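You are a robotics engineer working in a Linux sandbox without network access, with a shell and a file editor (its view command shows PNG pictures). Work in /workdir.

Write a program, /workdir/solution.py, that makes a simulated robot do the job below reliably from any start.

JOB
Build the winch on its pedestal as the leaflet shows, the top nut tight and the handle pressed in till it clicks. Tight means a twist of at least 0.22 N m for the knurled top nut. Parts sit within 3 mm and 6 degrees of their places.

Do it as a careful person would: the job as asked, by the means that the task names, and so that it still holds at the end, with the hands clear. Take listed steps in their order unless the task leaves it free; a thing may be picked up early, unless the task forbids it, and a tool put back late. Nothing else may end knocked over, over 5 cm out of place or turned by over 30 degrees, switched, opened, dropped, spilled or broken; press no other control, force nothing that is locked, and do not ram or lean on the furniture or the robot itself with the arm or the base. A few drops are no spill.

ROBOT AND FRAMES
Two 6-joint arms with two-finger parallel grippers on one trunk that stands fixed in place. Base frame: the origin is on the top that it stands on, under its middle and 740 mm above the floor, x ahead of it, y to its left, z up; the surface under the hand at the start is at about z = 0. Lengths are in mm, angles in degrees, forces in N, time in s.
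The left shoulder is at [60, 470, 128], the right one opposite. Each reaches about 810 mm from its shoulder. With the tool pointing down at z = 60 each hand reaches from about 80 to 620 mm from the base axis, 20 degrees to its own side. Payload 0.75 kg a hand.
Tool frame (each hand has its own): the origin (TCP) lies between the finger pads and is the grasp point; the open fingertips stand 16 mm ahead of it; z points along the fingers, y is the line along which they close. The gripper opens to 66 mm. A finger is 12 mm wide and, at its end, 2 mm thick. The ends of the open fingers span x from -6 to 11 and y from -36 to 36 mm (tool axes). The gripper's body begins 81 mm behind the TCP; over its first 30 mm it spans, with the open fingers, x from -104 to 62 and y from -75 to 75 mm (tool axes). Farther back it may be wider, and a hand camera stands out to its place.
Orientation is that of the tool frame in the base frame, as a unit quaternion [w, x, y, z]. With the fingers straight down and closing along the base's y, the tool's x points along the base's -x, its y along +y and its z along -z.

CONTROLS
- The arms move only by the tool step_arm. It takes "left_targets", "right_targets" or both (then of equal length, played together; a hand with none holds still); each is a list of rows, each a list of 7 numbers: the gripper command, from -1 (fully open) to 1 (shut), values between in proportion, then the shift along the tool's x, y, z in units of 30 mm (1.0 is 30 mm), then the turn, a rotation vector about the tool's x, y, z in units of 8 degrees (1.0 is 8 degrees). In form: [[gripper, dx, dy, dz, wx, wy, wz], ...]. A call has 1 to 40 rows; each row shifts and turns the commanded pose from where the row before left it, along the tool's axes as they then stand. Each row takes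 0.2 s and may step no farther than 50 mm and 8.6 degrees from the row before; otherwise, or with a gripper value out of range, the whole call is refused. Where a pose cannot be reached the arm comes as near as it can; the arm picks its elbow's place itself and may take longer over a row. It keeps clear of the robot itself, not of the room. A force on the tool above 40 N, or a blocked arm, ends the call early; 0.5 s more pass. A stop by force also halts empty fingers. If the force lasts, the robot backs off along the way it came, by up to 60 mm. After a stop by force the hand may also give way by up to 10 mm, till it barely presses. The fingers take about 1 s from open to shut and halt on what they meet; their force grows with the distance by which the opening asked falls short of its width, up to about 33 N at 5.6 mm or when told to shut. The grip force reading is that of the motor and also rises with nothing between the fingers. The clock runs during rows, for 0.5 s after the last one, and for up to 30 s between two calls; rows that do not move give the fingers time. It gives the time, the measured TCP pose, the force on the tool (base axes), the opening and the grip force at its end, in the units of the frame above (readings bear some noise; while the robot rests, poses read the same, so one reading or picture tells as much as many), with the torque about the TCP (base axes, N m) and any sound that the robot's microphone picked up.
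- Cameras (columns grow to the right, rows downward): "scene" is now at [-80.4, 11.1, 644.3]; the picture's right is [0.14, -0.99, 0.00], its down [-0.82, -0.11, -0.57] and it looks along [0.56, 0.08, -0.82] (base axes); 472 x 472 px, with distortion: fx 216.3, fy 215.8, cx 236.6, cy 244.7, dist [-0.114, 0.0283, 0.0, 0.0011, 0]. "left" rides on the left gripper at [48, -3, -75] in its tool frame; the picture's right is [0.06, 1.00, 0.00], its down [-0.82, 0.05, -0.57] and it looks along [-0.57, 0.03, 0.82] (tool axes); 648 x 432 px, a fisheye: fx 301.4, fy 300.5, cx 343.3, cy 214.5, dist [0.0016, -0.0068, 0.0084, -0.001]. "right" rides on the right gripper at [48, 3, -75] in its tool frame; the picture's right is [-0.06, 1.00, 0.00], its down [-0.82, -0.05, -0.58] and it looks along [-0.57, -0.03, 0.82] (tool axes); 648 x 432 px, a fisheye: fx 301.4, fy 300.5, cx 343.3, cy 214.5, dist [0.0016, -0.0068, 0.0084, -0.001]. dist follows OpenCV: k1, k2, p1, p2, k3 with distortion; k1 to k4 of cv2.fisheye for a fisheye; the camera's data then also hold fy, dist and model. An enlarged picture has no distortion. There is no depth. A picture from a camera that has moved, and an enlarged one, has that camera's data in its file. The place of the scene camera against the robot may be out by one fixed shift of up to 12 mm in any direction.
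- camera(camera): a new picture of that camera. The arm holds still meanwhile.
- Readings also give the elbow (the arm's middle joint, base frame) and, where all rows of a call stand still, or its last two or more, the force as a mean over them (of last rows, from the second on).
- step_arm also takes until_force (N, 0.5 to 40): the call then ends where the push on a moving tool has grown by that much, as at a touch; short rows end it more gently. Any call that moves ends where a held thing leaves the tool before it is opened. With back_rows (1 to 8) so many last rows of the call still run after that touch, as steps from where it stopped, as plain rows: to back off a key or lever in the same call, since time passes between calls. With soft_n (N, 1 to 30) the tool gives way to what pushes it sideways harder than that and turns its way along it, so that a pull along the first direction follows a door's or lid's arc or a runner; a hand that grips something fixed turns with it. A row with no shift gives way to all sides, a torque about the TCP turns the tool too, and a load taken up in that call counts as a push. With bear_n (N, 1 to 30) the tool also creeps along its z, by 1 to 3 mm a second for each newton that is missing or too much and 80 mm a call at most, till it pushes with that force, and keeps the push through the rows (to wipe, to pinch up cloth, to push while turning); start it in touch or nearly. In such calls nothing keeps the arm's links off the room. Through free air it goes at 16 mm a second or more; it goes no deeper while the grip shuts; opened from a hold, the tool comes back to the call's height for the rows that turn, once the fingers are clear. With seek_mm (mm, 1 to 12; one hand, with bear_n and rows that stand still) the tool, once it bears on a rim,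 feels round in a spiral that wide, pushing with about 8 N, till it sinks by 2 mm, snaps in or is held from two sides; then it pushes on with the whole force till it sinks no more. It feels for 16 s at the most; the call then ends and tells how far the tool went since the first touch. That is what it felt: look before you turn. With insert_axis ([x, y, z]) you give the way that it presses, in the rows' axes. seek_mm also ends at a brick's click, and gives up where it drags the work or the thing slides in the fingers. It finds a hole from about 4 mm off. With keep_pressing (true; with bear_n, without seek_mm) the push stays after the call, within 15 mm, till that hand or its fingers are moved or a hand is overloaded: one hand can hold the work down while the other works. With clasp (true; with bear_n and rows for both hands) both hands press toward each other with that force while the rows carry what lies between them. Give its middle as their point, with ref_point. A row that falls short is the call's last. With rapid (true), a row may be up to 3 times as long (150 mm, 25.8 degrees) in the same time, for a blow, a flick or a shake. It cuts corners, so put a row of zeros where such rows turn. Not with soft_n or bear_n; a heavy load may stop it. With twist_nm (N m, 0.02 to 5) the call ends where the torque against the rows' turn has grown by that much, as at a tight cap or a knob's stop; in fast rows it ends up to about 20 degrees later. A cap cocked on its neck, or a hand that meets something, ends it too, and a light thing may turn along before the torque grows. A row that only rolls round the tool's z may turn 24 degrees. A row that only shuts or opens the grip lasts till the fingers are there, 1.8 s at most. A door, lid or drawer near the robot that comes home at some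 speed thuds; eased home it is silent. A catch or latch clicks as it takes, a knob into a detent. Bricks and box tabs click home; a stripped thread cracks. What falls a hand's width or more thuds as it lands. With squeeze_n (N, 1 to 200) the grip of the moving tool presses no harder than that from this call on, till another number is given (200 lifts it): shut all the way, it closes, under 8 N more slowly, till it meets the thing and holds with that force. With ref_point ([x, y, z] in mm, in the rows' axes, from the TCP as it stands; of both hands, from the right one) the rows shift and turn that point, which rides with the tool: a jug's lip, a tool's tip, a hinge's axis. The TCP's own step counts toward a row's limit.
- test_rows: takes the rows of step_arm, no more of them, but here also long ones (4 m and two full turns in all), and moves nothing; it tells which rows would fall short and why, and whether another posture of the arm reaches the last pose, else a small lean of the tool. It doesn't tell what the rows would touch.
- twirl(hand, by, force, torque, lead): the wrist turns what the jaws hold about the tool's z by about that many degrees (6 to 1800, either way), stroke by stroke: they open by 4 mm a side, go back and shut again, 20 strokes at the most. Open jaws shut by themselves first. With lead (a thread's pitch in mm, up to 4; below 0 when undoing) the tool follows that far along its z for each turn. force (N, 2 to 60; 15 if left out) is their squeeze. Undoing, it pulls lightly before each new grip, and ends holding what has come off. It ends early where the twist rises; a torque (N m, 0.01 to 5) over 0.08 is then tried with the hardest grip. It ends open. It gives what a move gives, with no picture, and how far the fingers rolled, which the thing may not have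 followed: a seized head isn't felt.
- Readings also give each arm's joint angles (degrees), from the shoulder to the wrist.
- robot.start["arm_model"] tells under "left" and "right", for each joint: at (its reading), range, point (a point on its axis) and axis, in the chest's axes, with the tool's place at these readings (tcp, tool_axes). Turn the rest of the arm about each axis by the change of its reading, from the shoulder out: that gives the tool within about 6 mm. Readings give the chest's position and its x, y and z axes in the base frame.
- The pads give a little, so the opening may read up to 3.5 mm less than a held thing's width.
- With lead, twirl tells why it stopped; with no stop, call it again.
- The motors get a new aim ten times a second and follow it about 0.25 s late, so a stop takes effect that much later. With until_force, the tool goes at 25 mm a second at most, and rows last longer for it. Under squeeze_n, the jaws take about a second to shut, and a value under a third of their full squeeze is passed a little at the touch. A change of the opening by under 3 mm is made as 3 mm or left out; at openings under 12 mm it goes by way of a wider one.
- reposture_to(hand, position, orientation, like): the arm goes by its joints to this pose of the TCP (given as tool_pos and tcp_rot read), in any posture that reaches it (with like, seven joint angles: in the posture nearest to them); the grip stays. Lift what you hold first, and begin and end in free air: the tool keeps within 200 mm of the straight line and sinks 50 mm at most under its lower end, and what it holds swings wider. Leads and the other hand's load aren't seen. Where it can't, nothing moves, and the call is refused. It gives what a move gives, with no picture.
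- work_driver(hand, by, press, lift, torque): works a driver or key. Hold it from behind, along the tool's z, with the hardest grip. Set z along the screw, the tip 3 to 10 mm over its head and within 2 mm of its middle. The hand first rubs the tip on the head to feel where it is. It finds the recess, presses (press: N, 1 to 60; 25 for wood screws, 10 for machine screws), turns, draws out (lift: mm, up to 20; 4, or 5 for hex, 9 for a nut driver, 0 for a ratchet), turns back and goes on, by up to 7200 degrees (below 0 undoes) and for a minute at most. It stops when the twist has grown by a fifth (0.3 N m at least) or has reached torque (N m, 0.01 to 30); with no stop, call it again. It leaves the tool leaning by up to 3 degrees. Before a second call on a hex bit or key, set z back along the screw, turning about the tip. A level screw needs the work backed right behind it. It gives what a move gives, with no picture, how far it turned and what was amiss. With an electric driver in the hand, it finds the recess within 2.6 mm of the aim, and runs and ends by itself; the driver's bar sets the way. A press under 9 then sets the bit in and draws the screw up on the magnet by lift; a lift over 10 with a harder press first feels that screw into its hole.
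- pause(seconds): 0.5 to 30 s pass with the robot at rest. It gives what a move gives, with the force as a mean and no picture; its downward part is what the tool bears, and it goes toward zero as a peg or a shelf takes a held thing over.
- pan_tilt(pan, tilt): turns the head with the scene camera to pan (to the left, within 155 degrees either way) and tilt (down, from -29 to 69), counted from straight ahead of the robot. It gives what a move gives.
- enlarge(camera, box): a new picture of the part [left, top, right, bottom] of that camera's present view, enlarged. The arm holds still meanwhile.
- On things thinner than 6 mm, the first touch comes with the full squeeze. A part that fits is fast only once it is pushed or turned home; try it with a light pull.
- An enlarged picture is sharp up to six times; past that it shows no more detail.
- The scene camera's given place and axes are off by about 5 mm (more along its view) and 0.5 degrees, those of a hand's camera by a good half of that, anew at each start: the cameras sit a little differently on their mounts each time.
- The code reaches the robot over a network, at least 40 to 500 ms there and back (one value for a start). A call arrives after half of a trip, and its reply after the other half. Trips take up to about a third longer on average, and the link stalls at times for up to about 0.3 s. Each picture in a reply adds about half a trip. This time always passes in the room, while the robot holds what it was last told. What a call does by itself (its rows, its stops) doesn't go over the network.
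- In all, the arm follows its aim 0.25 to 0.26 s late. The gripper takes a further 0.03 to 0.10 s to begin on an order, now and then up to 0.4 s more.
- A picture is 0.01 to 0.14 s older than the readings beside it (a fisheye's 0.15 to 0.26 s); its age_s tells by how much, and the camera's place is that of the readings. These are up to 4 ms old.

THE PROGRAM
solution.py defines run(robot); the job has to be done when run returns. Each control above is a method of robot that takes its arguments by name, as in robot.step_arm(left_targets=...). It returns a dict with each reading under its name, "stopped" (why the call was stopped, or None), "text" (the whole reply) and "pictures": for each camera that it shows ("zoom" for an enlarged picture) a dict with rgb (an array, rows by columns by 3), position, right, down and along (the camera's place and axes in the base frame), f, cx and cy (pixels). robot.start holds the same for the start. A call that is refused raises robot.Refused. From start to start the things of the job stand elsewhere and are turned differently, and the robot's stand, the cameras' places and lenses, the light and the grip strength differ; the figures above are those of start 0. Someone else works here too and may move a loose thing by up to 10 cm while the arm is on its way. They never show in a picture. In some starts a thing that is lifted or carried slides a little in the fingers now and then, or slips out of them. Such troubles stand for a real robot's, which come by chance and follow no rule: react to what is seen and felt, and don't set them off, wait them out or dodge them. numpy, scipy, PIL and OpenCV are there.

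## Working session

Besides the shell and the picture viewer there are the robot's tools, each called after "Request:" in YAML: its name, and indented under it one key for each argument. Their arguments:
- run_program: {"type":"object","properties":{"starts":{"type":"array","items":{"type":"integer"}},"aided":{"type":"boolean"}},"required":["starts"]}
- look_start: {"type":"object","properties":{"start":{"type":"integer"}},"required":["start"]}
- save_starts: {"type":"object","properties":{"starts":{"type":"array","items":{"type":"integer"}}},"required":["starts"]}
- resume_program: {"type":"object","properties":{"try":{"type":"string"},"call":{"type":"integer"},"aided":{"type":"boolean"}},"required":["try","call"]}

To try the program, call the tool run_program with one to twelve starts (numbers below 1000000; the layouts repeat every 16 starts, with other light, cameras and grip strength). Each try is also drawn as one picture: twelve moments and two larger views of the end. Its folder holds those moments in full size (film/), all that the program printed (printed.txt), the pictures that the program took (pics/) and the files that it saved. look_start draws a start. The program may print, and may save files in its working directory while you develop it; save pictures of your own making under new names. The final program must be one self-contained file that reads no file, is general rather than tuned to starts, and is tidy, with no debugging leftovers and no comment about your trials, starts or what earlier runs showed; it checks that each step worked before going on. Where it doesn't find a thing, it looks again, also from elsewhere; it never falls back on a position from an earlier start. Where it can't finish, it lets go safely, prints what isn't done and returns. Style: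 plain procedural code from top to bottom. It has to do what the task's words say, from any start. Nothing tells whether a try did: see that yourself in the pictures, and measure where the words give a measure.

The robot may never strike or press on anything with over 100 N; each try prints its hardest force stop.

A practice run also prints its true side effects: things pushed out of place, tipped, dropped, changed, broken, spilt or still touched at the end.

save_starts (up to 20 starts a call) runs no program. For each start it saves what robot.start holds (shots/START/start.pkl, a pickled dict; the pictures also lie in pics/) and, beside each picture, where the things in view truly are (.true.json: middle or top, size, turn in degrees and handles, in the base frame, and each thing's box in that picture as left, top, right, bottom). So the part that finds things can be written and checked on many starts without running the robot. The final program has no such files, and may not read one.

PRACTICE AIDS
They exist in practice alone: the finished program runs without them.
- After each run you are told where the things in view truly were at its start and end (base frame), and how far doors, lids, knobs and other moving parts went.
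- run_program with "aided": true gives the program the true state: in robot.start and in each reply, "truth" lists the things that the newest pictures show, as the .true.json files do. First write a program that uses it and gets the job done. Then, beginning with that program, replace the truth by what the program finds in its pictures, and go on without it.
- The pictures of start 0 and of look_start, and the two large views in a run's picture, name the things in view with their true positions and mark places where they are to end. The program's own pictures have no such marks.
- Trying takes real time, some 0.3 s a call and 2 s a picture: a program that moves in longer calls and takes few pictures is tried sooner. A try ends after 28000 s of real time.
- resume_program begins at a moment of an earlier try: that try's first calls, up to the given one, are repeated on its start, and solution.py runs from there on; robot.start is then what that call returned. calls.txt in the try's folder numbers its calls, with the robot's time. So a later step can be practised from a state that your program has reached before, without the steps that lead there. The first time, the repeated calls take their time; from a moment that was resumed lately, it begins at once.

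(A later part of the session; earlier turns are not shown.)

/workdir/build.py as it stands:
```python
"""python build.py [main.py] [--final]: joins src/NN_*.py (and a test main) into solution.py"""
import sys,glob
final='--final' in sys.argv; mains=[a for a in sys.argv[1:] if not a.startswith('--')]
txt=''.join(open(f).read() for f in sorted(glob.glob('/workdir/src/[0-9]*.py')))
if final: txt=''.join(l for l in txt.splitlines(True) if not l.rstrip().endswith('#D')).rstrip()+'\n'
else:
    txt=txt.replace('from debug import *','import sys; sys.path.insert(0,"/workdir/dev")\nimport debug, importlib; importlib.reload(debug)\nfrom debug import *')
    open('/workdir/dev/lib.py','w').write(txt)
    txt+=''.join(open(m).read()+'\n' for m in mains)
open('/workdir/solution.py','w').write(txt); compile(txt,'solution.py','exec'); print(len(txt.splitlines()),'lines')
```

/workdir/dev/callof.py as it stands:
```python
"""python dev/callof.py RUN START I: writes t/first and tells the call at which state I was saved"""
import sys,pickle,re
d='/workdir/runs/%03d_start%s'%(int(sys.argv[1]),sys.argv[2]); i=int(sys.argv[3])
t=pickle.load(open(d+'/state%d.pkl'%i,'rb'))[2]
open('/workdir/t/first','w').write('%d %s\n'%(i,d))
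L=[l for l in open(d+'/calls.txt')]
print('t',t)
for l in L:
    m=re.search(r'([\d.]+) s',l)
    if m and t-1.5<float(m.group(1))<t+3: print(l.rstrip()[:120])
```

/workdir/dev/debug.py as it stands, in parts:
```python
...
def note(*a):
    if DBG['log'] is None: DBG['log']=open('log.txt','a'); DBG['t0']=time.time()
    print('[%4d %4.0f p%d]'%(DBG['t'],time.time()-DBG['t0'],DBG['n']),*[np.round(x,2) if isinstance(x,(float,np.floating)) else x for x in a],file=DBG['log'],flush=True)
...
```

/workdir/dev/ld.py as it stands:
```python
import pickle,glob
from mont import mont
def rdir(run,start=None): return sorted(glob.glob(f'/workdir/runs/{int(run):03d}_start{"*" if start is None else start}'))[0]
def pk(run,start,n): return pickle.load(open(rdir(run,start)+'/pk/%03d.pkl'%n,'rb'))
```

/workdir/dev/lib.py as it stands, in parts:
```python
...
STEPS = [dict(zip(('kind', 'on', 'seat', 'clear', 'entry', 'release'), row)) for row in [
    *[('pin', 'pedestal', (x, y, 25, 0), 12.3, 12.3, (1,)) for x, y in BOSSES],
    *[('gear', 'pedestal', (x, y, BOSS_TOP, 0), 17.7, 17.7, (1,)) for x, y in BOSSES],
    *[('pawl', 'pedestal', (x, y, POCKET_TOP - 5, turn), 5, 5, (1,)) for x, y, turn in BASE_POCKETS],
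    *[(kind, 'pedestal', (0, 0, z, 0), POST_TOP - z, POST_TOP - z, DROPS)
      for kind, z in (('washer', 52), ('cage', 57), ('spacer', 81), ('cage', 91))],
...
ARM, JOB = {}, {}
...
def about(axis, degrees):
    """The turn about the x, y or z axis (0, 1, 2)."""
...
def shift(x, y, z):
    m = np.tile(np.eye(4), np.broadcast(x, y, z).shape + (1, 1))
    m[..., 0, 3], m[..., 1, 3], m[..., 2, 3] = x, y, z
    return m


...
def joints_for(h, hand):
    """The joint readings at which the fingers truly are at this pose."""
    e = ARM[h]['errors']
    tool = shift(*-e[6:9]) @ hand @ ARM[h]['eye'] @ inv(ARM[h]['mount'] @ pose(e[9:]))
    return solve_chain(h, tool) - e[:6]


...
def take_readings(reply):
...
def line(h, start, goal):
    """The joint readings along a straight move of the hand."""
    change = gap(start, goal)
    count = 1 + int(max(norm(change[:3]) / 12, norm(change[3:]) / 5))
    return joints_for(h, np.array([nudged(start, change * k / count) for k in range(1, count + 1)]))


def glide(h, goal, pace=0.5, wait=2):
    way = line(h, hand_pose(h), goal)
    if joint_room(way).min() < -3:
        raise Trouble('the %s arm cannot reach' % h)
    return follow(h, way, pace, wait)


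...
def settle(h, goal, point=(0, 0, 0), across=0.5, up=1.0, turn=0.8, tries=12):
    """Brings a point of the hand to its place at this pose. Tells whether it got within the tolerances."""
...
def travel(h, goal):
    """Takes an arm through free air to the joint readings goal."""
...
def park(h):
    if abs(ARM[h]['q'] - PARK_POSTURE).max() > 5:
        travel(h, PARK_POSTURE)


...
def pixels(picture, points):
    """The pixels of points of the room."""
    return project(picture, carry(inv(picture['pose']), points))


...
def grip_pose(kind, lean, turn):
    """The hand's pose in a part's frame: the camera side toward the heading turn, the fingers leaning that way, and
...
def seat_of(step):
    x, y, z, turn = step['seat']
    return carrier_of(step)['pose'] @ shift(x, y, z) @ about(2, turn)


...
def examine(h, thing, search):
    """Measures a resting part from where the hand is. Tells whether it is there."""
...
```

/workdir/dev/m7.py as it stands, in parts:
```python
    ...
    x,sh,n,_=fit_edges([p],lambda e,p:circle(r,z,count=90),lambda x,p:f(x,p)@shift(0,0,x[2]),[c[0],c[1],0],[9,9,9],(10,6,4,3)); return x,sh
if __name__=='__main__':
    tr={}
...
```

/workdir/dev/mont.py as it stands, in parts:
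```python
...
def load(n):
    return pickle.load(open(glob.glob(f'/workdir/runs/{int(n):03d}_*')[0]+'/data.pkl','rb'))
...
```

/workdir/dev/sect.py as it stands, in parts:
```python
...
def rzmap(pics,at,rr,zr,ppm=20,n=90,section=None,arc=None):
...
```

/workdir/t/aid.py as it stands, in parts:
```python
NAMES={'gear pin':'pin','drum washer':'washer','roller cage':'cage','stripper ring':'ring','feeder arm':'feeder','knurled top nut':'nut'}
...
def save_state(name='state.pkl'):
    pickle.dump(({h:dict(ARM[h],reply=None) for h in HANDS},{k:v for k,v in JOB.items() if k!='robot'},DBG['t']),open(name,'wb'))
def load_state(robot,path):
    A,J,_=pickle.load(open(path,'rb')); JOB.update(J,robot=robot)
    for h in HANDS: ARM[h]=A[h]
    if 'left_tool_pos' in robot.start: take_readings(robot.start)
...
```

```bash
cd /workdir && cat runs/021_start2/log.txt | grep -v "^left\|^right\|^ri" | cut -c1-200
```

```text
[   0    0 p0] STEP 13 deep jaw
[   0    0 p0] PLAN deep jaw [610. 273.   0.] left lean 40 score 32.7 {'seat_spin': 330.0, 'release': 2.0, 'spin': 280.0} 
[ 885    4 p1] measure deep jaw [ 2.08 -1.55  1.15  0.   -0.   -0.  ] 0.94 267
[ 888    6 p2] measure deep jaw [ 0.1  -0.13  0.45 -0.   -0.   -0.  ] 0.94 245
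[ 896    7 p2] at grip 1 [ 0.56 -0.26  0.03 -0.41  0.13  0.27]
[ 897    8 p2] gripped deep jaw 42.4 33.4 [-1.03  0.17 -0.39  0.28  0.59 -0.08]
[ 900    9 p2] lifted 42.4
[ 902   10 p2] STOPPED left stopped in row 5 (left hand): the held thing left the tool; the commanded pose is now the measured one | time_s: 902.9
[ 902   10 p2] TEXT stopped in row 5 (left hand): the held thing left the tool; the commanded pose is now the measured one
[ 902   10 p2] TROUBLE the left arm was stopped on its way: stopped in row 5 (left hand): the held thing left the tool; the commanded pose is now the measured one
[ 902   11 p2] REFRESH {'name': 'deep jaw', 'centre': [613.0, 272.0, 17.0], 'size': [84.0, 84.0, 34.0], 'yaw': -2.0, 'tilt': 0, 'foot_top_z': [0.0, 34.0]}
[ 902   11 p2] PLAN deep jaw [613. 272.   0.] left lean 40 score 32.7 {'seat_spin': 330.0, 'release': 2.0, 'spin': 290.0} 
[ 908   13 p3] measure deep jaw [ 2.34 -1.64  1.45 -0.   -0.   -0.  ] 0.93 259
[ 910   14 p4] measure deep jaw [ 0.35 -0.09 -0.04 -0.   -0.   -0.  ] 0.93 246
[ 921   17 p4] at grip 3 [ 0.5   0.1  -0.54  0.12 -0.28  0.27]
[ 923   18 p4] gripped deep jaw 42.9 32.3 [-0.07 -0.18  0.44 -0.31 -0.03 -0.27]
[ 925   19 p4] lifted 42.9
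[ 941   27 p5] measure deep jaw [-0.   -0.08  0.48  0.12  0.26  0.  ] 0.88 229
[ 941   28 p6] measure pedestal [-0.45 -0.45  0.29  0.08  0.06  0.  ] 0.68 190
[ 948   30 p6]   slide [ 0.02 -0.95 -1.02  0.15  0.25 -0.13] [-0.3, -0.1, -1.7]
[ 950   31 p6]   slide [ 0.96  0.39 -2.23 -0.15 -0.12 -0.09] [0.1, -1.2, -0.7]
[ 955   33 p6] over 2 [ 0.24  0.1  -0.71 -0.22 -0.2  -0.02]
[ 956   34 p6]   press [ 0.25  0.31  5.48 -0.12 -0.23  0.01] [ 0.1  -1.27 -0.64] [0.6, -0.4, -0.3]
[ 958   34 p6]   press [ 0.35  0.75  4.34 -0.02 -0.1   0.17] [ 0.18 -1.86 -2.72] [0.2, 1.7, -1.3]
[ 960   35 p6]   press [-0.45 -0.23 -0.62  0.21  0.33  0.18] [ 0.25 -0.9  -1.26] [0.1, 0.4, -1.2]
[ 960   35 p6] in at attempt 0
[ 962   36 p6]   slide [0.02 0.4  1.46 0.05 0.19 0.01] [-0.3, 0.8, -1.7]
[ 964   37 p6]   slide [ 0.7   0.68  1.73 -0.26 -0.16  0.04] [-0.3, 0.4, 0.0]
[ 966   38 p6]   slide [ 0.99  0.13 -1.31  0.01 -0.2   0.18] [-1.0, 0.2, -1.0]
[ 966   38 p6] slid 0.69
[ 970   40 p6] TRUTH deep jaw [  1.   0. 134.] 41.0 0 [117.0, 151.0]
[ 970   41 p7] measure deep jaw [ 0.88  0.39 -0.13 -0.   -0.    0.  ] 0.82 141
[ 970   41 p7] STEP 14 ring
[ 970   41 p7] PLAN ring [ 88. 103.   0.] right lean 40 score 26.7 {'seat_spin': 120.0, 'release': 2.0, 'spin': 340.0} 
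[ 984   45 p8] measure ring [ 1.25  0.66 -2.6  -0.   -0.    0.  ] 0.83 181
[ 987   47 p9] measure ring [-0.46  0.53 -0.12  0.   -0.    0.  ] 0.88 181
[ 997   49 p9] at grip 4 [-0.42 -0.08 -0.22  0.1   0.35 -0.03]
[ 999   50 p9] gripped ring 53.0 33.7 [-0.65 -0.01  0.41 -0.1   0.5   0.04]
[1001   51 p9] lifted 53.0
[1006   54 p10] measure ring [-0.18  0.24 -0.07 -0.33  0.38  0.  ] 0.81 165
[1006   55 p11] measure pedestal [-0.14  1.15 -2.13 -0.19  0.03 -0.  ] 0.86 236
[1015   58 p11]   slide [-0.87 -0.81  0.67  0.12  0.04  0.19] [-0.3, -0.8, -1.8]
[1017   59 p11]   slide [ 0.12 -0.08 -0.55 -0.1   0.1   0.23] [1.2, 1.7, -0.8]
[1019   60 p11]   slide [ 0.06 -0.52 -0.57 -0.12  0.09 -0.24] [-1.4, -1.2, -0.8]
[1021   60 p11]   press [-0.28 -0.28 -0.41  0.08  0.12  0.27] [ 0.06 -0.15  0.02] [0.1, 1.0, -0.8]
[1036   66 p11] over 8 [-0.07 -0.22  1.24  0.15 -0.24 -0.15]
[1037   67 p11]   press [ 0.54 -0.19  5.78 -0.13 -0.21 -0.2 ] [-0.54  0.22 -0.37] [0.5, 1.2, -0.5]
[1039   68 p11]   press [-0.05  0.42  2.73 -0.12  0.15  0.01] [-0.44  0.02 -0.48] [0.2, 0.8, -0.5]
[1041   69 p11]   press [ 0.2  -0.12  1.97 -0.24 -0.12  0.16] [ 0.1   0.79 -1.4 ] [1.0, -0.7, 0.3]
[1042   70 p11]   press [ 0.36 -0.34 -3.26 -0.75  0.45  0.16] [0.5  0.99 0.42] [-1.6, -0.5, -0.8]
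[1042   70 p11] in at attempt 0
[1042   70 p11] slid -0.26
[1046   71 p11] TRUTH stripper ring [  0.   0. 145.] 140.0 0 [141.0, 150.0]
[1046   72 p12] measure ring [ 0.58 -0.38 -0.55 -0.   -0.    0.  ] 0.77 120
[1046   72 p12] STEP 15 flat jaw
[1046   72 p12] PLAN flat jaw [146. 311.   0.] left lean 40 score 33.0 {'seat_spin': 270.0, 'release': 1.0, 'spin': 340.0} 
[1056   75 p13] measure flat jaw [ 2.56  1.68 -0.48 -0.   -0.    0.  ] 0.92 243
[1059   76 p14] measure flat jaw [-0.16 -0.24  0.4   0.   -0.   -0.  ] 0.95 228
[1066   78 p14] at grip 2 [ 0.17 -0.65 -0.34 -0.33 -0.23 -0.39]
[1067   79 p14] gripped flat jaw 42.6 32.8 [ 0.19  0.1   0.34  0.39 -0.06  0.39]
[1070   79 p14] lifted 42.6
[1083   85 p15] measure flat jaw [ 0.02 -0.33 -0.14 -0.43  0.59 -0.  ] 0.97 202
[1083   86 p16] measure pedestal [-0.66 -0.64  0.61  0.01  0.02 -0.  ] 0.8 158
[1087   88 p16] over 1 [ 0.2  -0.16  0.62 -0.19 -0.13 -0.02]
[1089   88 p16]   press [-0.18  0.1   4.01  0.25  0.09 -0.11] [ 0.14 -0.51  0.46] [-0.3, 1.2, -0.7]
[1091   89 p16]   press [ 0.62 -0.51  3.42  0.25  0.14  0.04] [-0.47  0.37 -3.07] [-0.6, 0.5, 0.4]
[1093   90 p16]   press [-0.16  0.8   0.07  0.58  0.17  0.1 ] [-0.68 -0.32 -5.99] [-0.8, -0.1, -0.1]
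[1093   90 p16] in at attempt 0
[1095   91 p16]   slide [ 0.14 -0.19  1.87 -0.13 -0.12 -0.11] [0.1, 0.0, 0.3]
[1097   92 p16]   slide [ 0.4  -0.53 -2.98  0.14  0.19 -0.05] [0.2, -0.9, 0.4]
[1097   92 p16] slid -0.98
[1101   95 p16] TRUTH flat jaw [  0.   0. 158.] -70.0 0 [151.0, 166.0]
[1101   96 p17] measure flat jaw [ 0.49 -0.37 -0.37  0.   -0.    0.  ] 0.97 143
[1101   96 p17] STEP 16 feeder
[1101   96 p17] PLAN feeder [131.93 -65.87   0.  ] right lean 10 score 24.2 {'seat_spin': 0.0, 'release': 1.0, 'spin': 0.0} 
[1112  100 p18] measure feeder [  10.73    7.53    0.22    0.      0.   -174.  ] 0.0 204
[1112  100 p18] TROUBLE the feeder is not where it was
[1112  100 p18] REFRESH {'name': 'feeder arm', 'centre': [206.0, -84.0, 5.0], 'size': [46.0, 80.0, 9.0], 'yaw': -167.0, 'tilt': 0, 'foot_top_z': [0.0, 9.0]}
[1112  101 p18] PLAN feeder [ 209.82 -100.56    0.  ] right lean 10 score 24.2 {'seat_spin': 0.0, 'release': 1.0, 'spin': 0.0} 
[1118  103 p19] measure feeder [-0.27 -0.15 -1.95 -0.   -0.    0.15] 0.74 214
[1120  104 p20] measure feeder [-0.54  0.94 -0.41  0.    0.    0.2 ] 0.79 212
[1134  108 p20] at grip 5 [ 0.22  0.15 -0.39 -0.23 -0.09 -0.24]
[1136  108 p20] gripped feeder 45.0 32.8 [ 0.46  0.18  0.29 -0.02 -0.49  0.25]
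[1138  109 p20] lifted 45.0
[1144  112 p21] measure feeder [-0.21 -0.06 -0.23  0.37  0.12  0.01] 0.7 193
[1144  113 p22] measure pedestal [-0.99 -1.05 -2.19  0.03  0.03  0.  ] 0.76 131
[1149  115 p22] over 1 [-0.29  0.17 -0.2  -0.18  0.04  0.05]
[1151  115 p22]   press [-0.29  0.02  4.68 -0.59  0.3  -0.01] [-0.2  -0.33 -1.73] [0.4, 0.9, -1.5]
[1152  116 p22]   press [ 0.07 -0.31  3.57 -0.68  0.16 -0.03] [-0.19  0.82 -2.89] [1.3, 1.2, -2.0]
[1154  116 p22]   press [-0.3  -0.07 -1.23 -1.14  0.64 -0.06] [ 0.51  0.66 -1.42] [-0.1, 0.7, -2.5]
[1154  116 p22] in at attempt 0
[1156  117 p22]   slide [ 0.47  0.91 -1.71 -0.27  0.03 -0.32] [1.5, 2.0, 1.2]
[1156  117 p22] slid 0.29
[1160  119 p22] TRUTH feeder arm [-17.   1. 170.] -91.0 0 [166.0, 175.0]
[1160  120 p23] measure feeder [ 0.33  0.47 -0.02 -0.    0.   -1.16] 0.71 142
[1160  120 p23] STEP 17 nut
[1160  120 p23] PLAN nut [317. 301.   0.] left lean -40 score 26.4 {'seat_spin': 90.0, 'release': 0.0, 'spin': 140.0} 
[1175  124 p24] measure nut [ 3.03 -0.22 -0.07  0.   -0.   -0.  ] 0.82 189
[1179  125 p25] measure nut [-0.11  0.58 -0.55  0.    0.    0.  ] 0.92 183
[1190  128 p25] at grip 4 [-0.05  0.47 -0.14 -0.12  0.2   0.08]
[1191  128 p25] gripped nut 48.4 32.6 [-0.12 -0.    0.05 -0.01 -0.24 -0.09]
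[1193  129 p25] lifted 48.4
[1200  132 p26] measure nut [ 0.01  0.07  0.09  0.    0.11 -0.  ] 0.94 127
[1200  133 p27] measure pedestal [-0.96 -0.63  0.29  0.01  0.02  0.  ] 0.7 98
[1208  135 p27] over 3 [ 0.27 -0.07  0.87 -0.24  0.63 -0.03]
[1210  136 p27]   press [ 1.04 -1.49  1.82  0.03  0.62 -0.29] [-0.92  1.29 -1.29] [-1.0, 1.5, 0.0]
[1211  137 p27]   press [-0.19 -1.3   1.28  0.21  0.69 -0.57] [-1.17  2.38 -2.13] [1.7, -4.3, -0.1]
[1213  137 p27]   press [-0.15 -1.18  0.9   0.31  0.64 -0.47] [-1.16  2.85 -2.41] [1.4, -5.6, -1.4]
[1215  138 p27]   press [-0.12 -1.22  0.89  0.46  0.59 -0.61] [-1.21  3.59  0.01] [0.7, -5.4, -1.3]
[1216  139 p27]   press [ 0.05 -1.15 -0.02  0.7   0.18 -0.56] [0.01 3.15 1.67] [3.8, -5.6, 0.5]
[1216  139 p27] in at attempt 0
[1220  140 p27] TRUTH knurled top nut [  0.   0. 187.] -44.0 0 [181.0, 193.0]
[1220  141 p28] measure nut [-0.18  1.42 -0.12 -0.    0.   -0.  ] 0.92 181
```

```bash
cd /workdir && python dev/callof.py 21 2 18; tail -3 runs/021_start2/calls.txt; cat > t/m6.py <<'E'
def all_truth(robot,h,names):
    for t in robot.camera(camera=h)['truth']:
        if NAMES.get(t['name'],t['name']) in names: note('TRUTH',t)
def run(robot):
    first=int(open('/workdir/t/first').read().split()[0])
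    load_state(robot,open('/workdir/t/first').read().split()[1]+'/state%d.pkl'%first)
    nut=[t for t in JOB['things'] if t['kind']=='nut'][0]
    park('left'); h='right'
    step=dict(STEPS[17],seat=(0,0,181,0)); grip=grip_pose('nut',0,0)
    hands=seat_of(step)@about(2,np.arange(0,360,15))@grip
    q=joints_for(h,hands); k=np.nanargmin(abs(q[:,5])); goal=hands[k]; note(q[k])
    ARM[h]['grip']=-1
    travel(h,joints_for(h,shift(0,0,30)@goal)); examine(h,nut,4)
    goal=shift(*(nut['pose'][:3,3]-seat_of(step)[:3,3]))@goal
    glide(h,shift(0,0,3)@goal); settle(h,goal,(3,0,14),0.5,0.7,0.6); note(DBG['settle'])
    save_state('state19.pkl')
    for k in range(3):
        r=robot.twirl(hand=h,by=700,force=15,torque=0.3,lead=2); note(r['text']); take_readings(r)
        all_truth(robot,h,['nut','feeder'])
        if 'twist' in r['text']: break
E
python build.py t/aid.py t/m6.py
```

```text
t 1220.1
600 1220.1 s step_arm
601 1220.4 s camera
602 1220.8 s enlarge
600 1220.1 s step_arm
601 1220.4 s camera
602 1220.8 s enlarge
1421 lines
```

Request:
resume_program:
  try: "runs/021_start2"
  call: 602
  aided: true

```text
start 2: the program crashed; ended at 1188 s after 1 calls; force stops 0; side effects: none; picture: runs/022_start2/film.png
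truly, at the start (base frame, mm): gear pin middle [319.0, -367.0, 15.0], turned 167.0 degrees; gear middle [540.0, -288.0, 6.0], turned -173.0 degrees; gear pin middle [545.0, 47.0, 15.0], turned -89.0 degrees; gear middle [507.0, -121.0, 6.0], turned -17.0 degrees; pawl middle [272.0, -248.0, 7.0], turned 91.0 degrees; pawl middle [344.0, -246.0, 7.0], turned 6.0 degrees; pawl middle [334.0, -152.0, 7.0], turned -161.0 degrees; pawl middle [250.0, -204.0, 7.0], turned -159.0 degrees; drum washer middle [445.0, -354.0, 15.0], turned -90.0 degrees; roller cage middle [441.0, 31.0, 12.0], turned -104.0 degrees; roller cage middle [139.0, -280.0, 12.0], turned -128.0 degrees; spacer middle [267.0, -442.0, 5.0], turned -159.0 degrees; drum middle [299.0, 147.0, 50.0], turned 152.0 degrees; deep jaw middle [610.0, 273.0, 17.0], turned 4.0 degrees; stripper ring middle [88.0, 103.0, 5.0], turned 174.0 degrees; flat jaw middle [146.0, 311.0, 8.0], turned 63.0 degrees
truly, at the end (base frame, mm): pawl middle [306.0, -58.0, 128.0], turned -70.0 degrees; pawl middle [334.0, -152.0, 7.0], turned -161.0 degrees; roller cage middle [330.0, -50.0, 103.0], turned -162.0 degrees; drum middle [330.0, -49.0, 76.0], turned 109.0 degrees; deep jaw middle [510.0, -122.0, 17.0], turned 180.0 degrees; stripper ring middle [330.0, -50.0, 135.0], turned 138.0 degrees; flat jaw middle [146.0, 311.0, 8.0], turned 63.0 degrees; feeder arm middle [313.0, -50.0, 177.0], turned -90.0 degrees; spindle middle [445.0, -195.0, 65.0], turned -90.0 degrees; knurled top nut middle [317.0, 301.0, 6.0], turned -107.0 degrees; lock-in handle middle [460.0, 236.0, 69.0], turned 90.0 degrees
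Traceback (most recent call last):
  File "solution.py", line 1408, in run
    park('left'); h='right'
    ~~~~^^^^^^^^
  File "solution.py", line 521, in park
    travel(h, PARK_POSTURE)
    ~~~~~~^^^^^^^^^^^^^^^^^
  File "solution.py", line 516, in travel
    raise Trouble('the %s arm was stopped on its way: %s' % (h, stopped))
<run_path>.Trouble: the left arm was stopped on its way: out of reach
```

```bash
cd /workdir; cat dev/fm.py dev/sect.py; python dev/fm.py 17 2 -raw 66 67 68 69 70 74 75 76 && echo ok
```

```text
"""python dev/fm.py RUN START n n n ... : montage of fit pictures (or raw where there is no fit)"""
import sys,os,cv2,numpy as np,pickle; sys.path.insert(0,'/workdir/dev')
from ld import *
a=[x for x in sys.argv[1:] if not x.startswith('-')]; d=rdir(a[0],int(a[1])); ns=[]
for x in a[2:]: ns+=list(range(int(x.split(':')[0]),int(x.split(':')[1])+1)) if ':' in x else [int(x)]
ims=[]
for n in ns:
    f=d+'/fit/%03d.jpg'%n
    if os.path.exists(f) and '-raw' not in sys.argv: ims.append(cv2.imread(f)[:,:,::-1])
    else:
        im=(255*(pickle.load(open(d+'/pk/%03d.pkl'%n,'rb'))['rgb']/255.)**.7).astype(np.uint8); cv2.putText(im,str(n),(3,16),0,0.6,(255,255,0),1,cv2.LINE_AA); ims.append(im)
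cols=1 if len(ims)==1 else 2 if len(ims)<=4 else 3 if len(ims)<=9 else 4 if len(ims)<=16 else 5 if len(ims)<=25 else 6
mont(ims,cols,min(648,1400//cols))
"""(r,z) map of circular edges of a round thing at pose `at`, from pictures"""
import sys; sys.path.insert(0,'/workdir/dev')
from lib import *
import lib
def rzmap(pics,at,rr,zr,ppm=20,n=90,section=None,arc=None):
    r=np.arange(rr[0],rr[1],1/ppm); z=np.arange(zr[1],zr[0],-1/ppm); acc=np.zeros((len(z),len(r))); cnt=acc+1e-6
    R,Z=np.meshgrid(r,z)
    for p in pics:
        T=tones(p); gx=cv2.Sobel(T,-1,1,0)/8; gy=cv2.Sobel(T,-1,0,1)/8; S=inv(p['pose'])@at
        for a in np.arange(n)*2*np.pi/n:
            P=np.stack([R*np.cos(a),R*np.sin(a),Z],-1); u=project(p,P@S[:3,:3].T+S[:3,3]); c=P[len(z)//2,len(r)//2]
            t=project(p,carry(S,c+0.1*np.array([-np.sin(a),np.cos(a),0])))-project(p,carry(S,c)); t/=norm(t)
            g=norm(sample(gx,u)*-t[1]+sample(gy,u)*t[0],axis=2); ok=(u>3).all(-1)&(u<p['rgb'].shape[0]-3).all(-1)
            acc+=ok*g/(g+0.02); cnt=cnt+ok
    m=acc/cnt; m=np.clip((m-np.percentile(m,20))/(m.max()-np.percentile(m,20)),0,1)
    im=cv2.applyColorMap((255*m).astype(np.uint8),cv2.COLORMAP_INFERNO)[:,:,::-1].copy(); ov=im.copy()
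    step=1 if ppm>=15 else 5
    for x in np.arange(np.ceil(rr[0]/step)*step,rr[1],step):
        u=int(round((x-rr[0])*ppm)); cv2.line(ov,(u,0),(u,im.shape[0]),(0,255,255),1)
        if x%(2*step)==0: cv2.putText(im,'%g'%x,(u+2,im.shape[0]-4),0,0.4,(255,255,255),1,cv2.LINE_AA); cv2.putText(ov,'%g'%x,(u+2,im.shape[0]-4),0,0.4,(255,255,255),1,cv2.LINE_AA)
    for y in np.arange(np.ceil(zr[0]/step)*step,zr[1],step):
        v=int(round((zr[1]-y)*ppm)); cv2.line(ov,(0,v),(im.shape[1],v),(0,255,255),1)
        if y%(2*step)==0: cv2.putText(im,'%g'%y,(2,v-2),0,0.4,(255,255,255),1,cv2.LINE_AA); cv2.putText(ov,'%g'%y,(2,v-2),0,0.4,(255,255,255),1,cv2.LINE_AA)
    im=cv2.addWeighted(im,0.85,ov,0.15,0)
    if section: cv2.polylines(im,[np.array([((a-rr[0])*ppm,(zr[1]-b)*ppm) for a,b in section]).astype(np.int32)],False,(0,255,0),1)
    return im
ok
```

View /workdir/v/a.png

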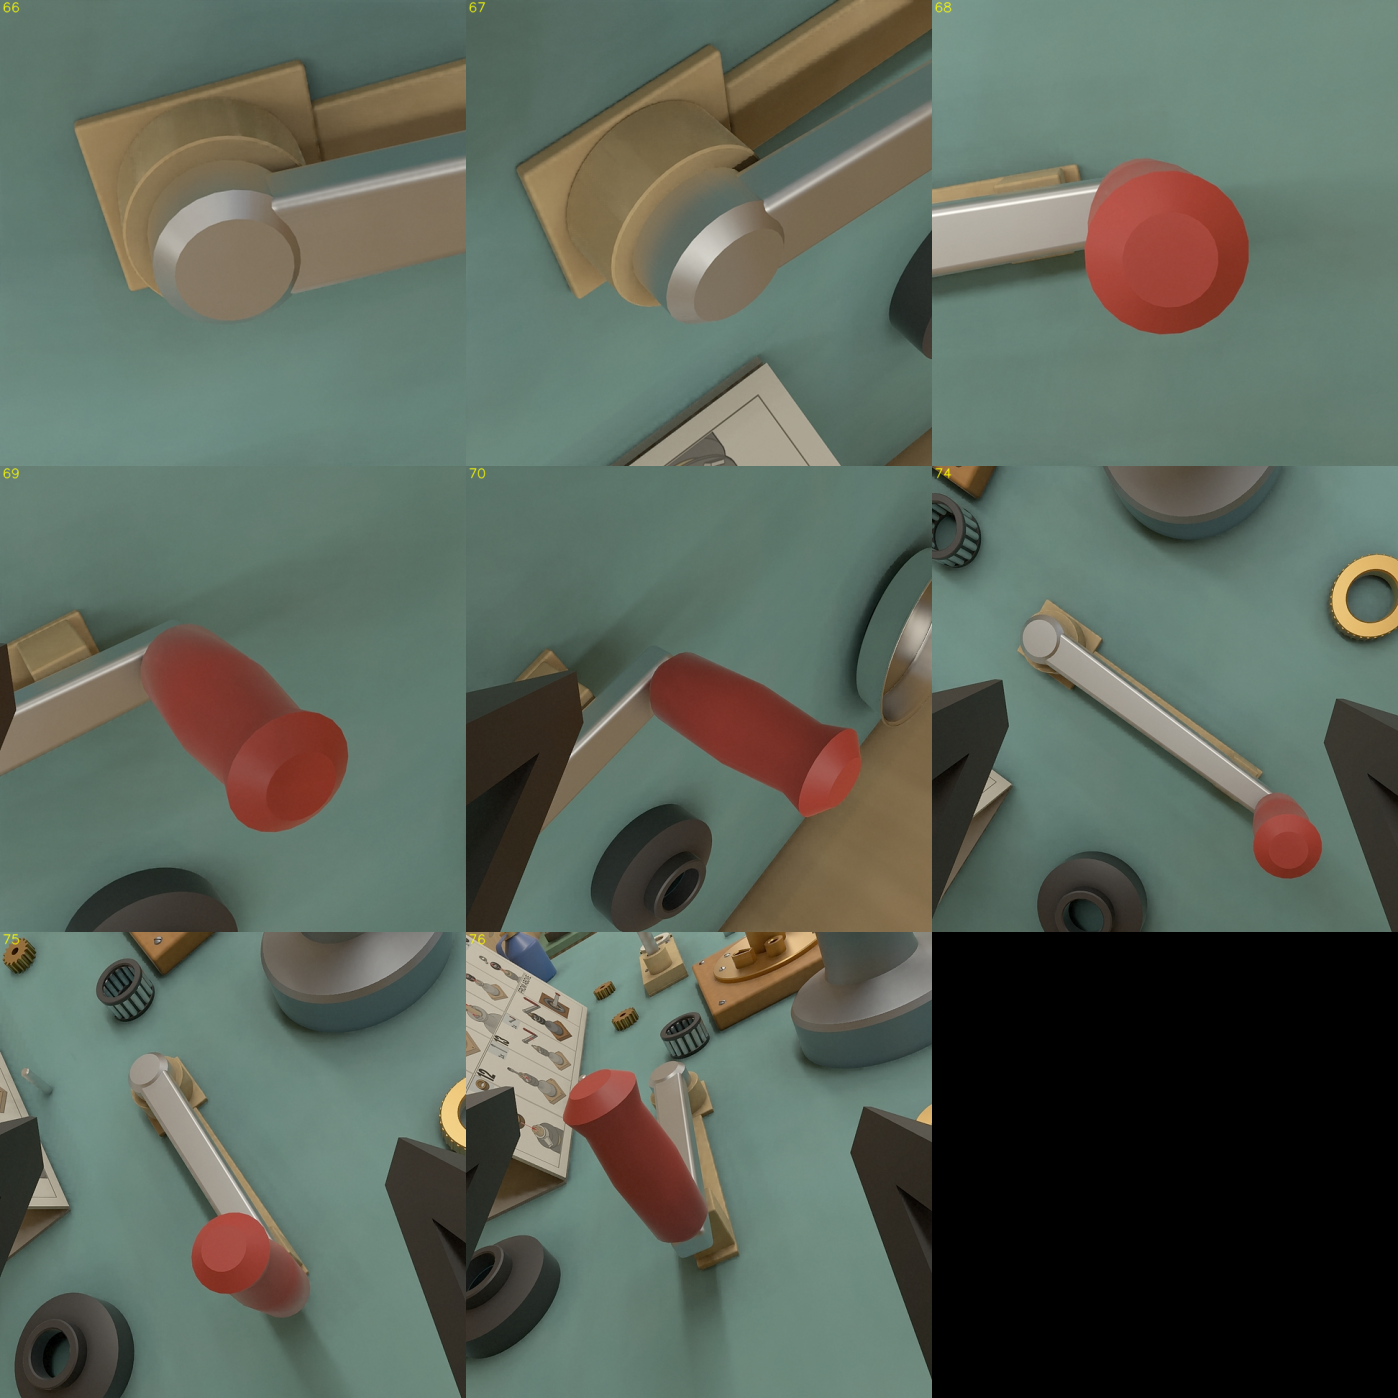

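```bash
cd /workdir && python - <<'E'
import json,glob
for s in range(16):
    seen={}
    for f in glob.glob(f'shots/{s}/pics/*.true.json'):
        d=json.load(open(f))
        for t in (d if isinstance(d,list) else d.get('things',d)): seen[t['name']]=t
    h=seen.get('lock-in handle'); w=seen.get('drum washer')
    print(s,w and w['centre'],h and {k:v for k,v in h.items() if k not in('name','box')})
E
cat dev/ld.py dev/mont.py | head -60
```

```text
0 [495.0, -204.0, 15.0] None
1 [445.0, -254.0, 15.0] None
2 [445.0, -354.0, 15.0] None
3 [495.0, -304.0, 15.0] None
4 [495.0, -104.0, 15.0] None
5 [495.0, -304.0, 15.0] None
6 [445.0, -254.0, 15.0] None
7 [442.0, -153.0, 15.0] None
8 [494.0, -186.0, 14.0] None
9 [395.0, -204.0, 15.0] None
10 [495.0, -204.0, 15.0] None
11 [445.0, -154.0, 15.0] None
12 [445.0, -204.0, 15.0] None
13 [442.0, -257.0, 15.0] None
14 [495.0, -304.0, 15.0] None
15 [495.0, -304.0, 15.0] None
import pickle,glob
from mont import mont
def rdir(run,start=None): return sorted(glob.glob(f'/workdir/runs/{int(run):03d}_start{"*" if start is None else start}'))[0]
def pk(run,start,n): return pickle.load(open(rdir(run,start)+'/pk/%03d.pkl'%n,'rb'))
import sys,cv2,numpy as np,pickle,glob
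def mont(ims,cols,size=None,out='/workdir/v/a.png',gam=1.0,labels=None):
    o=[]
    for i,im in enumerate(ims):
        if size:
            s=size/max(im.shape[:2]); im=cv2.resize(im,None,fx=s,fy=s,interpolation=cv2.INTER_AREA if s<1 else cv2.INTER_CUBIC)
        im=(255*(im/255.)**gam).astype(np.uint8)[:,:,::-1].copy()
        if labels: cv2.putText(im,str(labels[i]),(3,14),0,0.5,(0,255,255),1,cv2.LINE_AA)
        o.append(im)
    H=max(i.shape[0] for i in o); W=max(i.shape[1] for i in o)
    rows=(len(o)+cols-1)//cols; C=np.zeros((rows*H,cols*W,3),np.uint8)
    for i,im in enumerate(o): C[i//cols*H:i//cols*H+im.shape[0],i%cols*W:i%cols*W+im.shape[1]]=im
    cv2.imwrite(out,C)
def load(n):
    return pickle.load(open(glob.glob(f'/workdir/runs/{int(n):03d}_*')[0]+'/data.pkl','rb'))
from base import proj
def rect(p,C,O,ex,ey,xr,yr,ppm=8,grid=10,gam=0.7):
    xs=np.arange(xr[0],xr[1],1/ppm); ys=np.arange(yr[1],yr[0],-1/ppm)
    X=np.array(O,float)+xs[None,:,None]*np.array(ex,float)+ys[:,None,None]*np.array(ey,float)
    U=proj(p,X,C).astype(np.float32)
    im=cv2.remap(p['rgb'],U[...,0],U[...,1],cv2.INTER_CUBIC)
    im=(255*(im/255.)**gam).astype(np.uint8); ov=im.copy()
    for x in np.arange(np.ceil(xr[0]/grid)*grid,xr[1],grid):
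        u=int(round((x-xr[0])*ppm)); cv2.line(ov,(u,0),(u,im.shape[0]),(0,0,255),1); cv2.putText(im,'%g'%x,(u+2,im.shape[0]-4),0,0.35,(255,255,255),1,cv2.LINE_AA)
    for y in np.arange(np.ceil(yr[0]/grid)*grid,yr[1],grid):
        v=int(round((yr[1]-y)*ppm)); cv2.line(ov,(0,v),(im.shape[1],v),(0,0,255),1); cv2.putText(im,'%g'%y,(2,v-2),0,0.35,(255,255,255),1,cv2.LINE_AA)
    return cv2.addWeighted(im,0.7,ov,0.3,0)
def side(p,C,O,xr,yr,**k):
    d=C[:2,3]-np.array(O[:2]); d/=np.linalg.norm(d)
    return rect(p,C,O,[-d[1],d[0],0],[0,0,1],xr,yr,**k)
def plot(series,W=480,H=360,title=''):
    im=np.full((H,W,3),255,np.uint8); X=np.concatenate([s[0] for s in series]); Y=np.concatenate([s[1] for s in series])
    x0,x1,y0,y1=X.min(),X.max()+1e-9,Y.min(),Y.max()+1e-9
    f=lambda x,y:(int(40+(x-x0)/(x1-x0)*(W-50)),int(H-20-(y-y0)/(y1-y0)*(H-40)))
    for v in np.linspace(y0,y1,7): cv2.line(im,f(x0,v),f(x1,v),(220,220,220)); cv2.putText(im,'%.2f'%v,(0,f(x0,v)[1]),0,.35,(0,0,0))
    for v in np.linspace(x0,x1,7): cv2.line(im,f(v,y0),f(v,y1),(220,220,220)); cv2.putText(im,'%.1f'%v,(f(v,y0)[0]-12,H-5),0,.35,(0,0,0))
    for (x,y),c in zip(series,[(255,0,0),(0,0,255),(0,160,0),(200,120,0),(160,0,160),(0,160,160)]*3):
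        p=[f(a,b) for a,b in zip(x,y)]; cv2.polylines(im,[np.array(p)],False,c,1,cv2.LINE_AA)
        for u in p: cv2.circle(im,u,2,c,-1)
    cv2.putText(im,title,(60,12),0,.45,(0,0,0)); return im
```

```bash
cd /workdir && cat > /tmp/h1.py <<'E'
import sys; sys.path.insert(0,'/workdir/dev')
from sect import *
from ld import *
P={n:pk(17,2,n) for n in (65,66,67,68,69,70,74,75,76)}
def rectify(p,O,ex,ey,xr,yr,ppm=6,grid=10):
    xs=np.arange(xr[0],xr[1],1/ppm); ys=np.arange(yr[1],yr[0],-1/ppm)
    X=np.array(O,float)+xs[None,:,None]*np.array(ex,float)+ys[:,None,None]*np.array(ey,float)
    U=pixels(p,X.reshape(-1,3)).reshape(len(ys),len(xs),2).astype(np.float32)
    im=cv2.remap(p['rgb'],U[...,0],U[...,1],cv2.INTER_CUBIC); im=(255*(im/255.)**.7).astype(np.uint8); ov=im.copy()
    for x in np.arange(np.ceil(xr[0]/grid)*grid,xr[1],grid):
        u=int(round((x-xr[0])*ppm)); cv2.line(ov,(u,0),(u,im.shape[0]),(0,0,255),1); cv2.putText(im,'%g'%x,(u+2,im.shape[0]-4),0,0.35,(255,255,255),1,cv2.LINE_AA)
    for y in np.arange(np.ceil(yr[0]/grid)*grid,yr[1],grid):
        v=int(round((yr[1]-y)*ppm)); cv2.line(ov,(0,v),(im.shape[1],v),(0,0,255),1); cv2.putText(im,'%g'%y,(2,v-2),0,0.35,(255,255,255),1,cv2.LINE_AA)
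    return cv2.addWeighted(im,0.7,ov,0.3,0)
if __name__=='__main__':
    for n,p in P.items(): print(n,p['pose'][:3,3],p['f'])
    ims=[rectify(P[n],(460,138,z),(0,1,0),(-1,0,0),(-25,205),(-25,25)) for n,z in ((74,45),(75,45),(66,45),(67,45))]
    cv2.imwrite('/workdir/v/a.png',np.vstack(ims)[:,:,::-1])
E
cp /tmp/h1.py dev/h1.py; python /tmp/h1.py
```

```text
65 [200.55 399.52  94.1 ] 1720.5
66 [337.08 138.58 212.97] 1486.1
67 [310.31  84.34 128.07] 1208.7
68 [429.98 322.03 278.47] 1120.8
69 [357.92 294.63 245.83] 965.0
70 [306.05 276.72 185.35] 750.3
74 [419.02 274.28 355.73] 674.0
75 [428.17 415.93 302.52] 729.9
76 [411.26 507.84 199.3 ] 706.1
```

```bash
cd /workdir && cat > /tmp/h2.py <<'E'
import sys; sys.path.insert(0,'/workdir/dev')
from h1 import *
S=648/466.
def ray(n,u,v):
    p=P[n]; d=np.array([(u*S-p['cx'])/p['f'],(v*S-p['cy'])/p['f'],1]); d=p['pose'][:3,:3]@d; return p['pose'][:3,3],d/norm(d)
def tri(obs):
    A=np.zeros((3,3)); b=np.zeros(3); R=[ray(*o) for o in obs]
    for c,d in R: M=np.eye(3)-np.outer(d,d); A+=M; b+=M@c
    x=np.linalg.solve(A,b); return x,[round(norm(np.cross(x-c,d)),1) for c,d in R]
hd,e=tri([(66,234,270),(67,270,275),(74,110,174),(75,149,141),(76,201,140)]); print('head top',hd,e)
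gp,e=tri([(68,238,259),(69,300,319),(70,365,307),(74,356,383),(75,224,319),(76,132,161)]); print('grip top',gp,e)
a=rzmap([P[n] for n in (66,67,74,75)],shift(hd[0],hd[1],0),(0,26),(15,60),ppm=18)
b=rzmap([P[n] for n in (68,69,70,74,75,76)],shift(gp[0],gp[1],0),(0,26),(40,135),ppm=8.5)
c=rectify(P[70],(gp[0],gp[1],0),np.cross((0,0,1),(P[70]['pose'][:3,3]-gp)/norm((P[70]['pose'][:3,3]-gp)[:2])),(0,0,1),(-30,30),(40,135),8.5,5)
H=max(len(a),len(b),len(c)); cv2.imwrite('/workdir/v/a.png',np.hstack([np.pad(i,((0,H-len(i)),(0,5),(0,0))) for i in (a,b,c)])[:,:,::-1])
E
python /tmp/h2.py
```

```text
head top [461.75 140.32  36.65] [np.float64(0.6), np.float64(0.7), np.float64(0.4), np.float64(1.6), np.float64(1.2)]
grip top [461.85 332.04 126.9 ] [np.float64(0.4), np.float64(1.6), np.float64(1.9), np.float64(0.7), np.float64(1.4), np.float64(0.3)]
```

View /workdir/v/a.png

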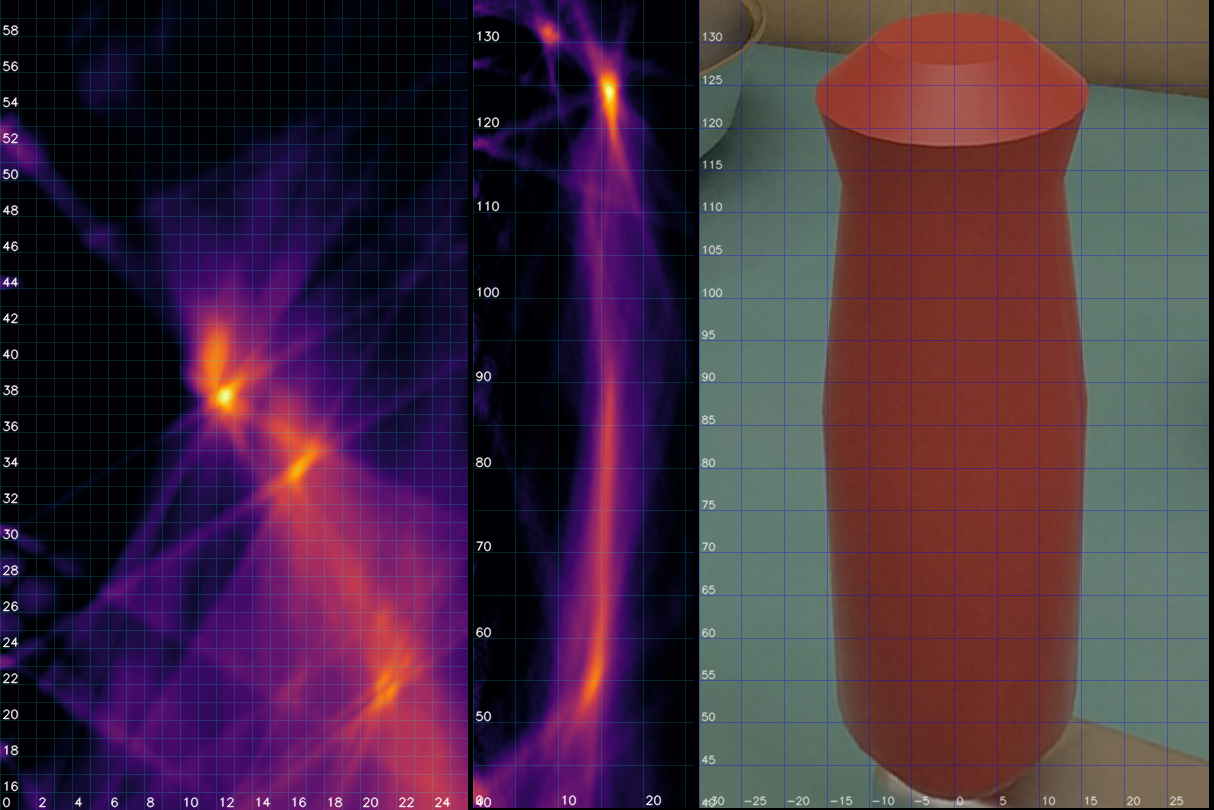

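```bash
cd /workdir && cat > /tmp/h3.py <<'E'
import sys; sys.path.insert(0,'/workdir/dev')
from h1 import *
O=np.array([461.8,140.2,0]); sl=14/192; ex=np.array([0,1,sl])
ims=[rectify(P[n],O+(0,0,36.5),ex,(-1,0,0),(-25,205),(-22,22),grid=5) for n in (74,75,76)]
ims+=[rectify(P[n],O+(-10,0,0),(0,1,0),(0,0,1),(-25,205),(10,65),grid=5) for n in (67,)]
ims+=[rectify(P[n],O+(-8,0,0),(0,1,0),(0,0,1),(-25,205),(10,65),grid=5) for n in (70,)]
cv2.imwrite('/workdir/v/a.png',np.vstack(ims)[:,:,::-1])
E
python /tmp/h3.py
```

```text
(no output)
```

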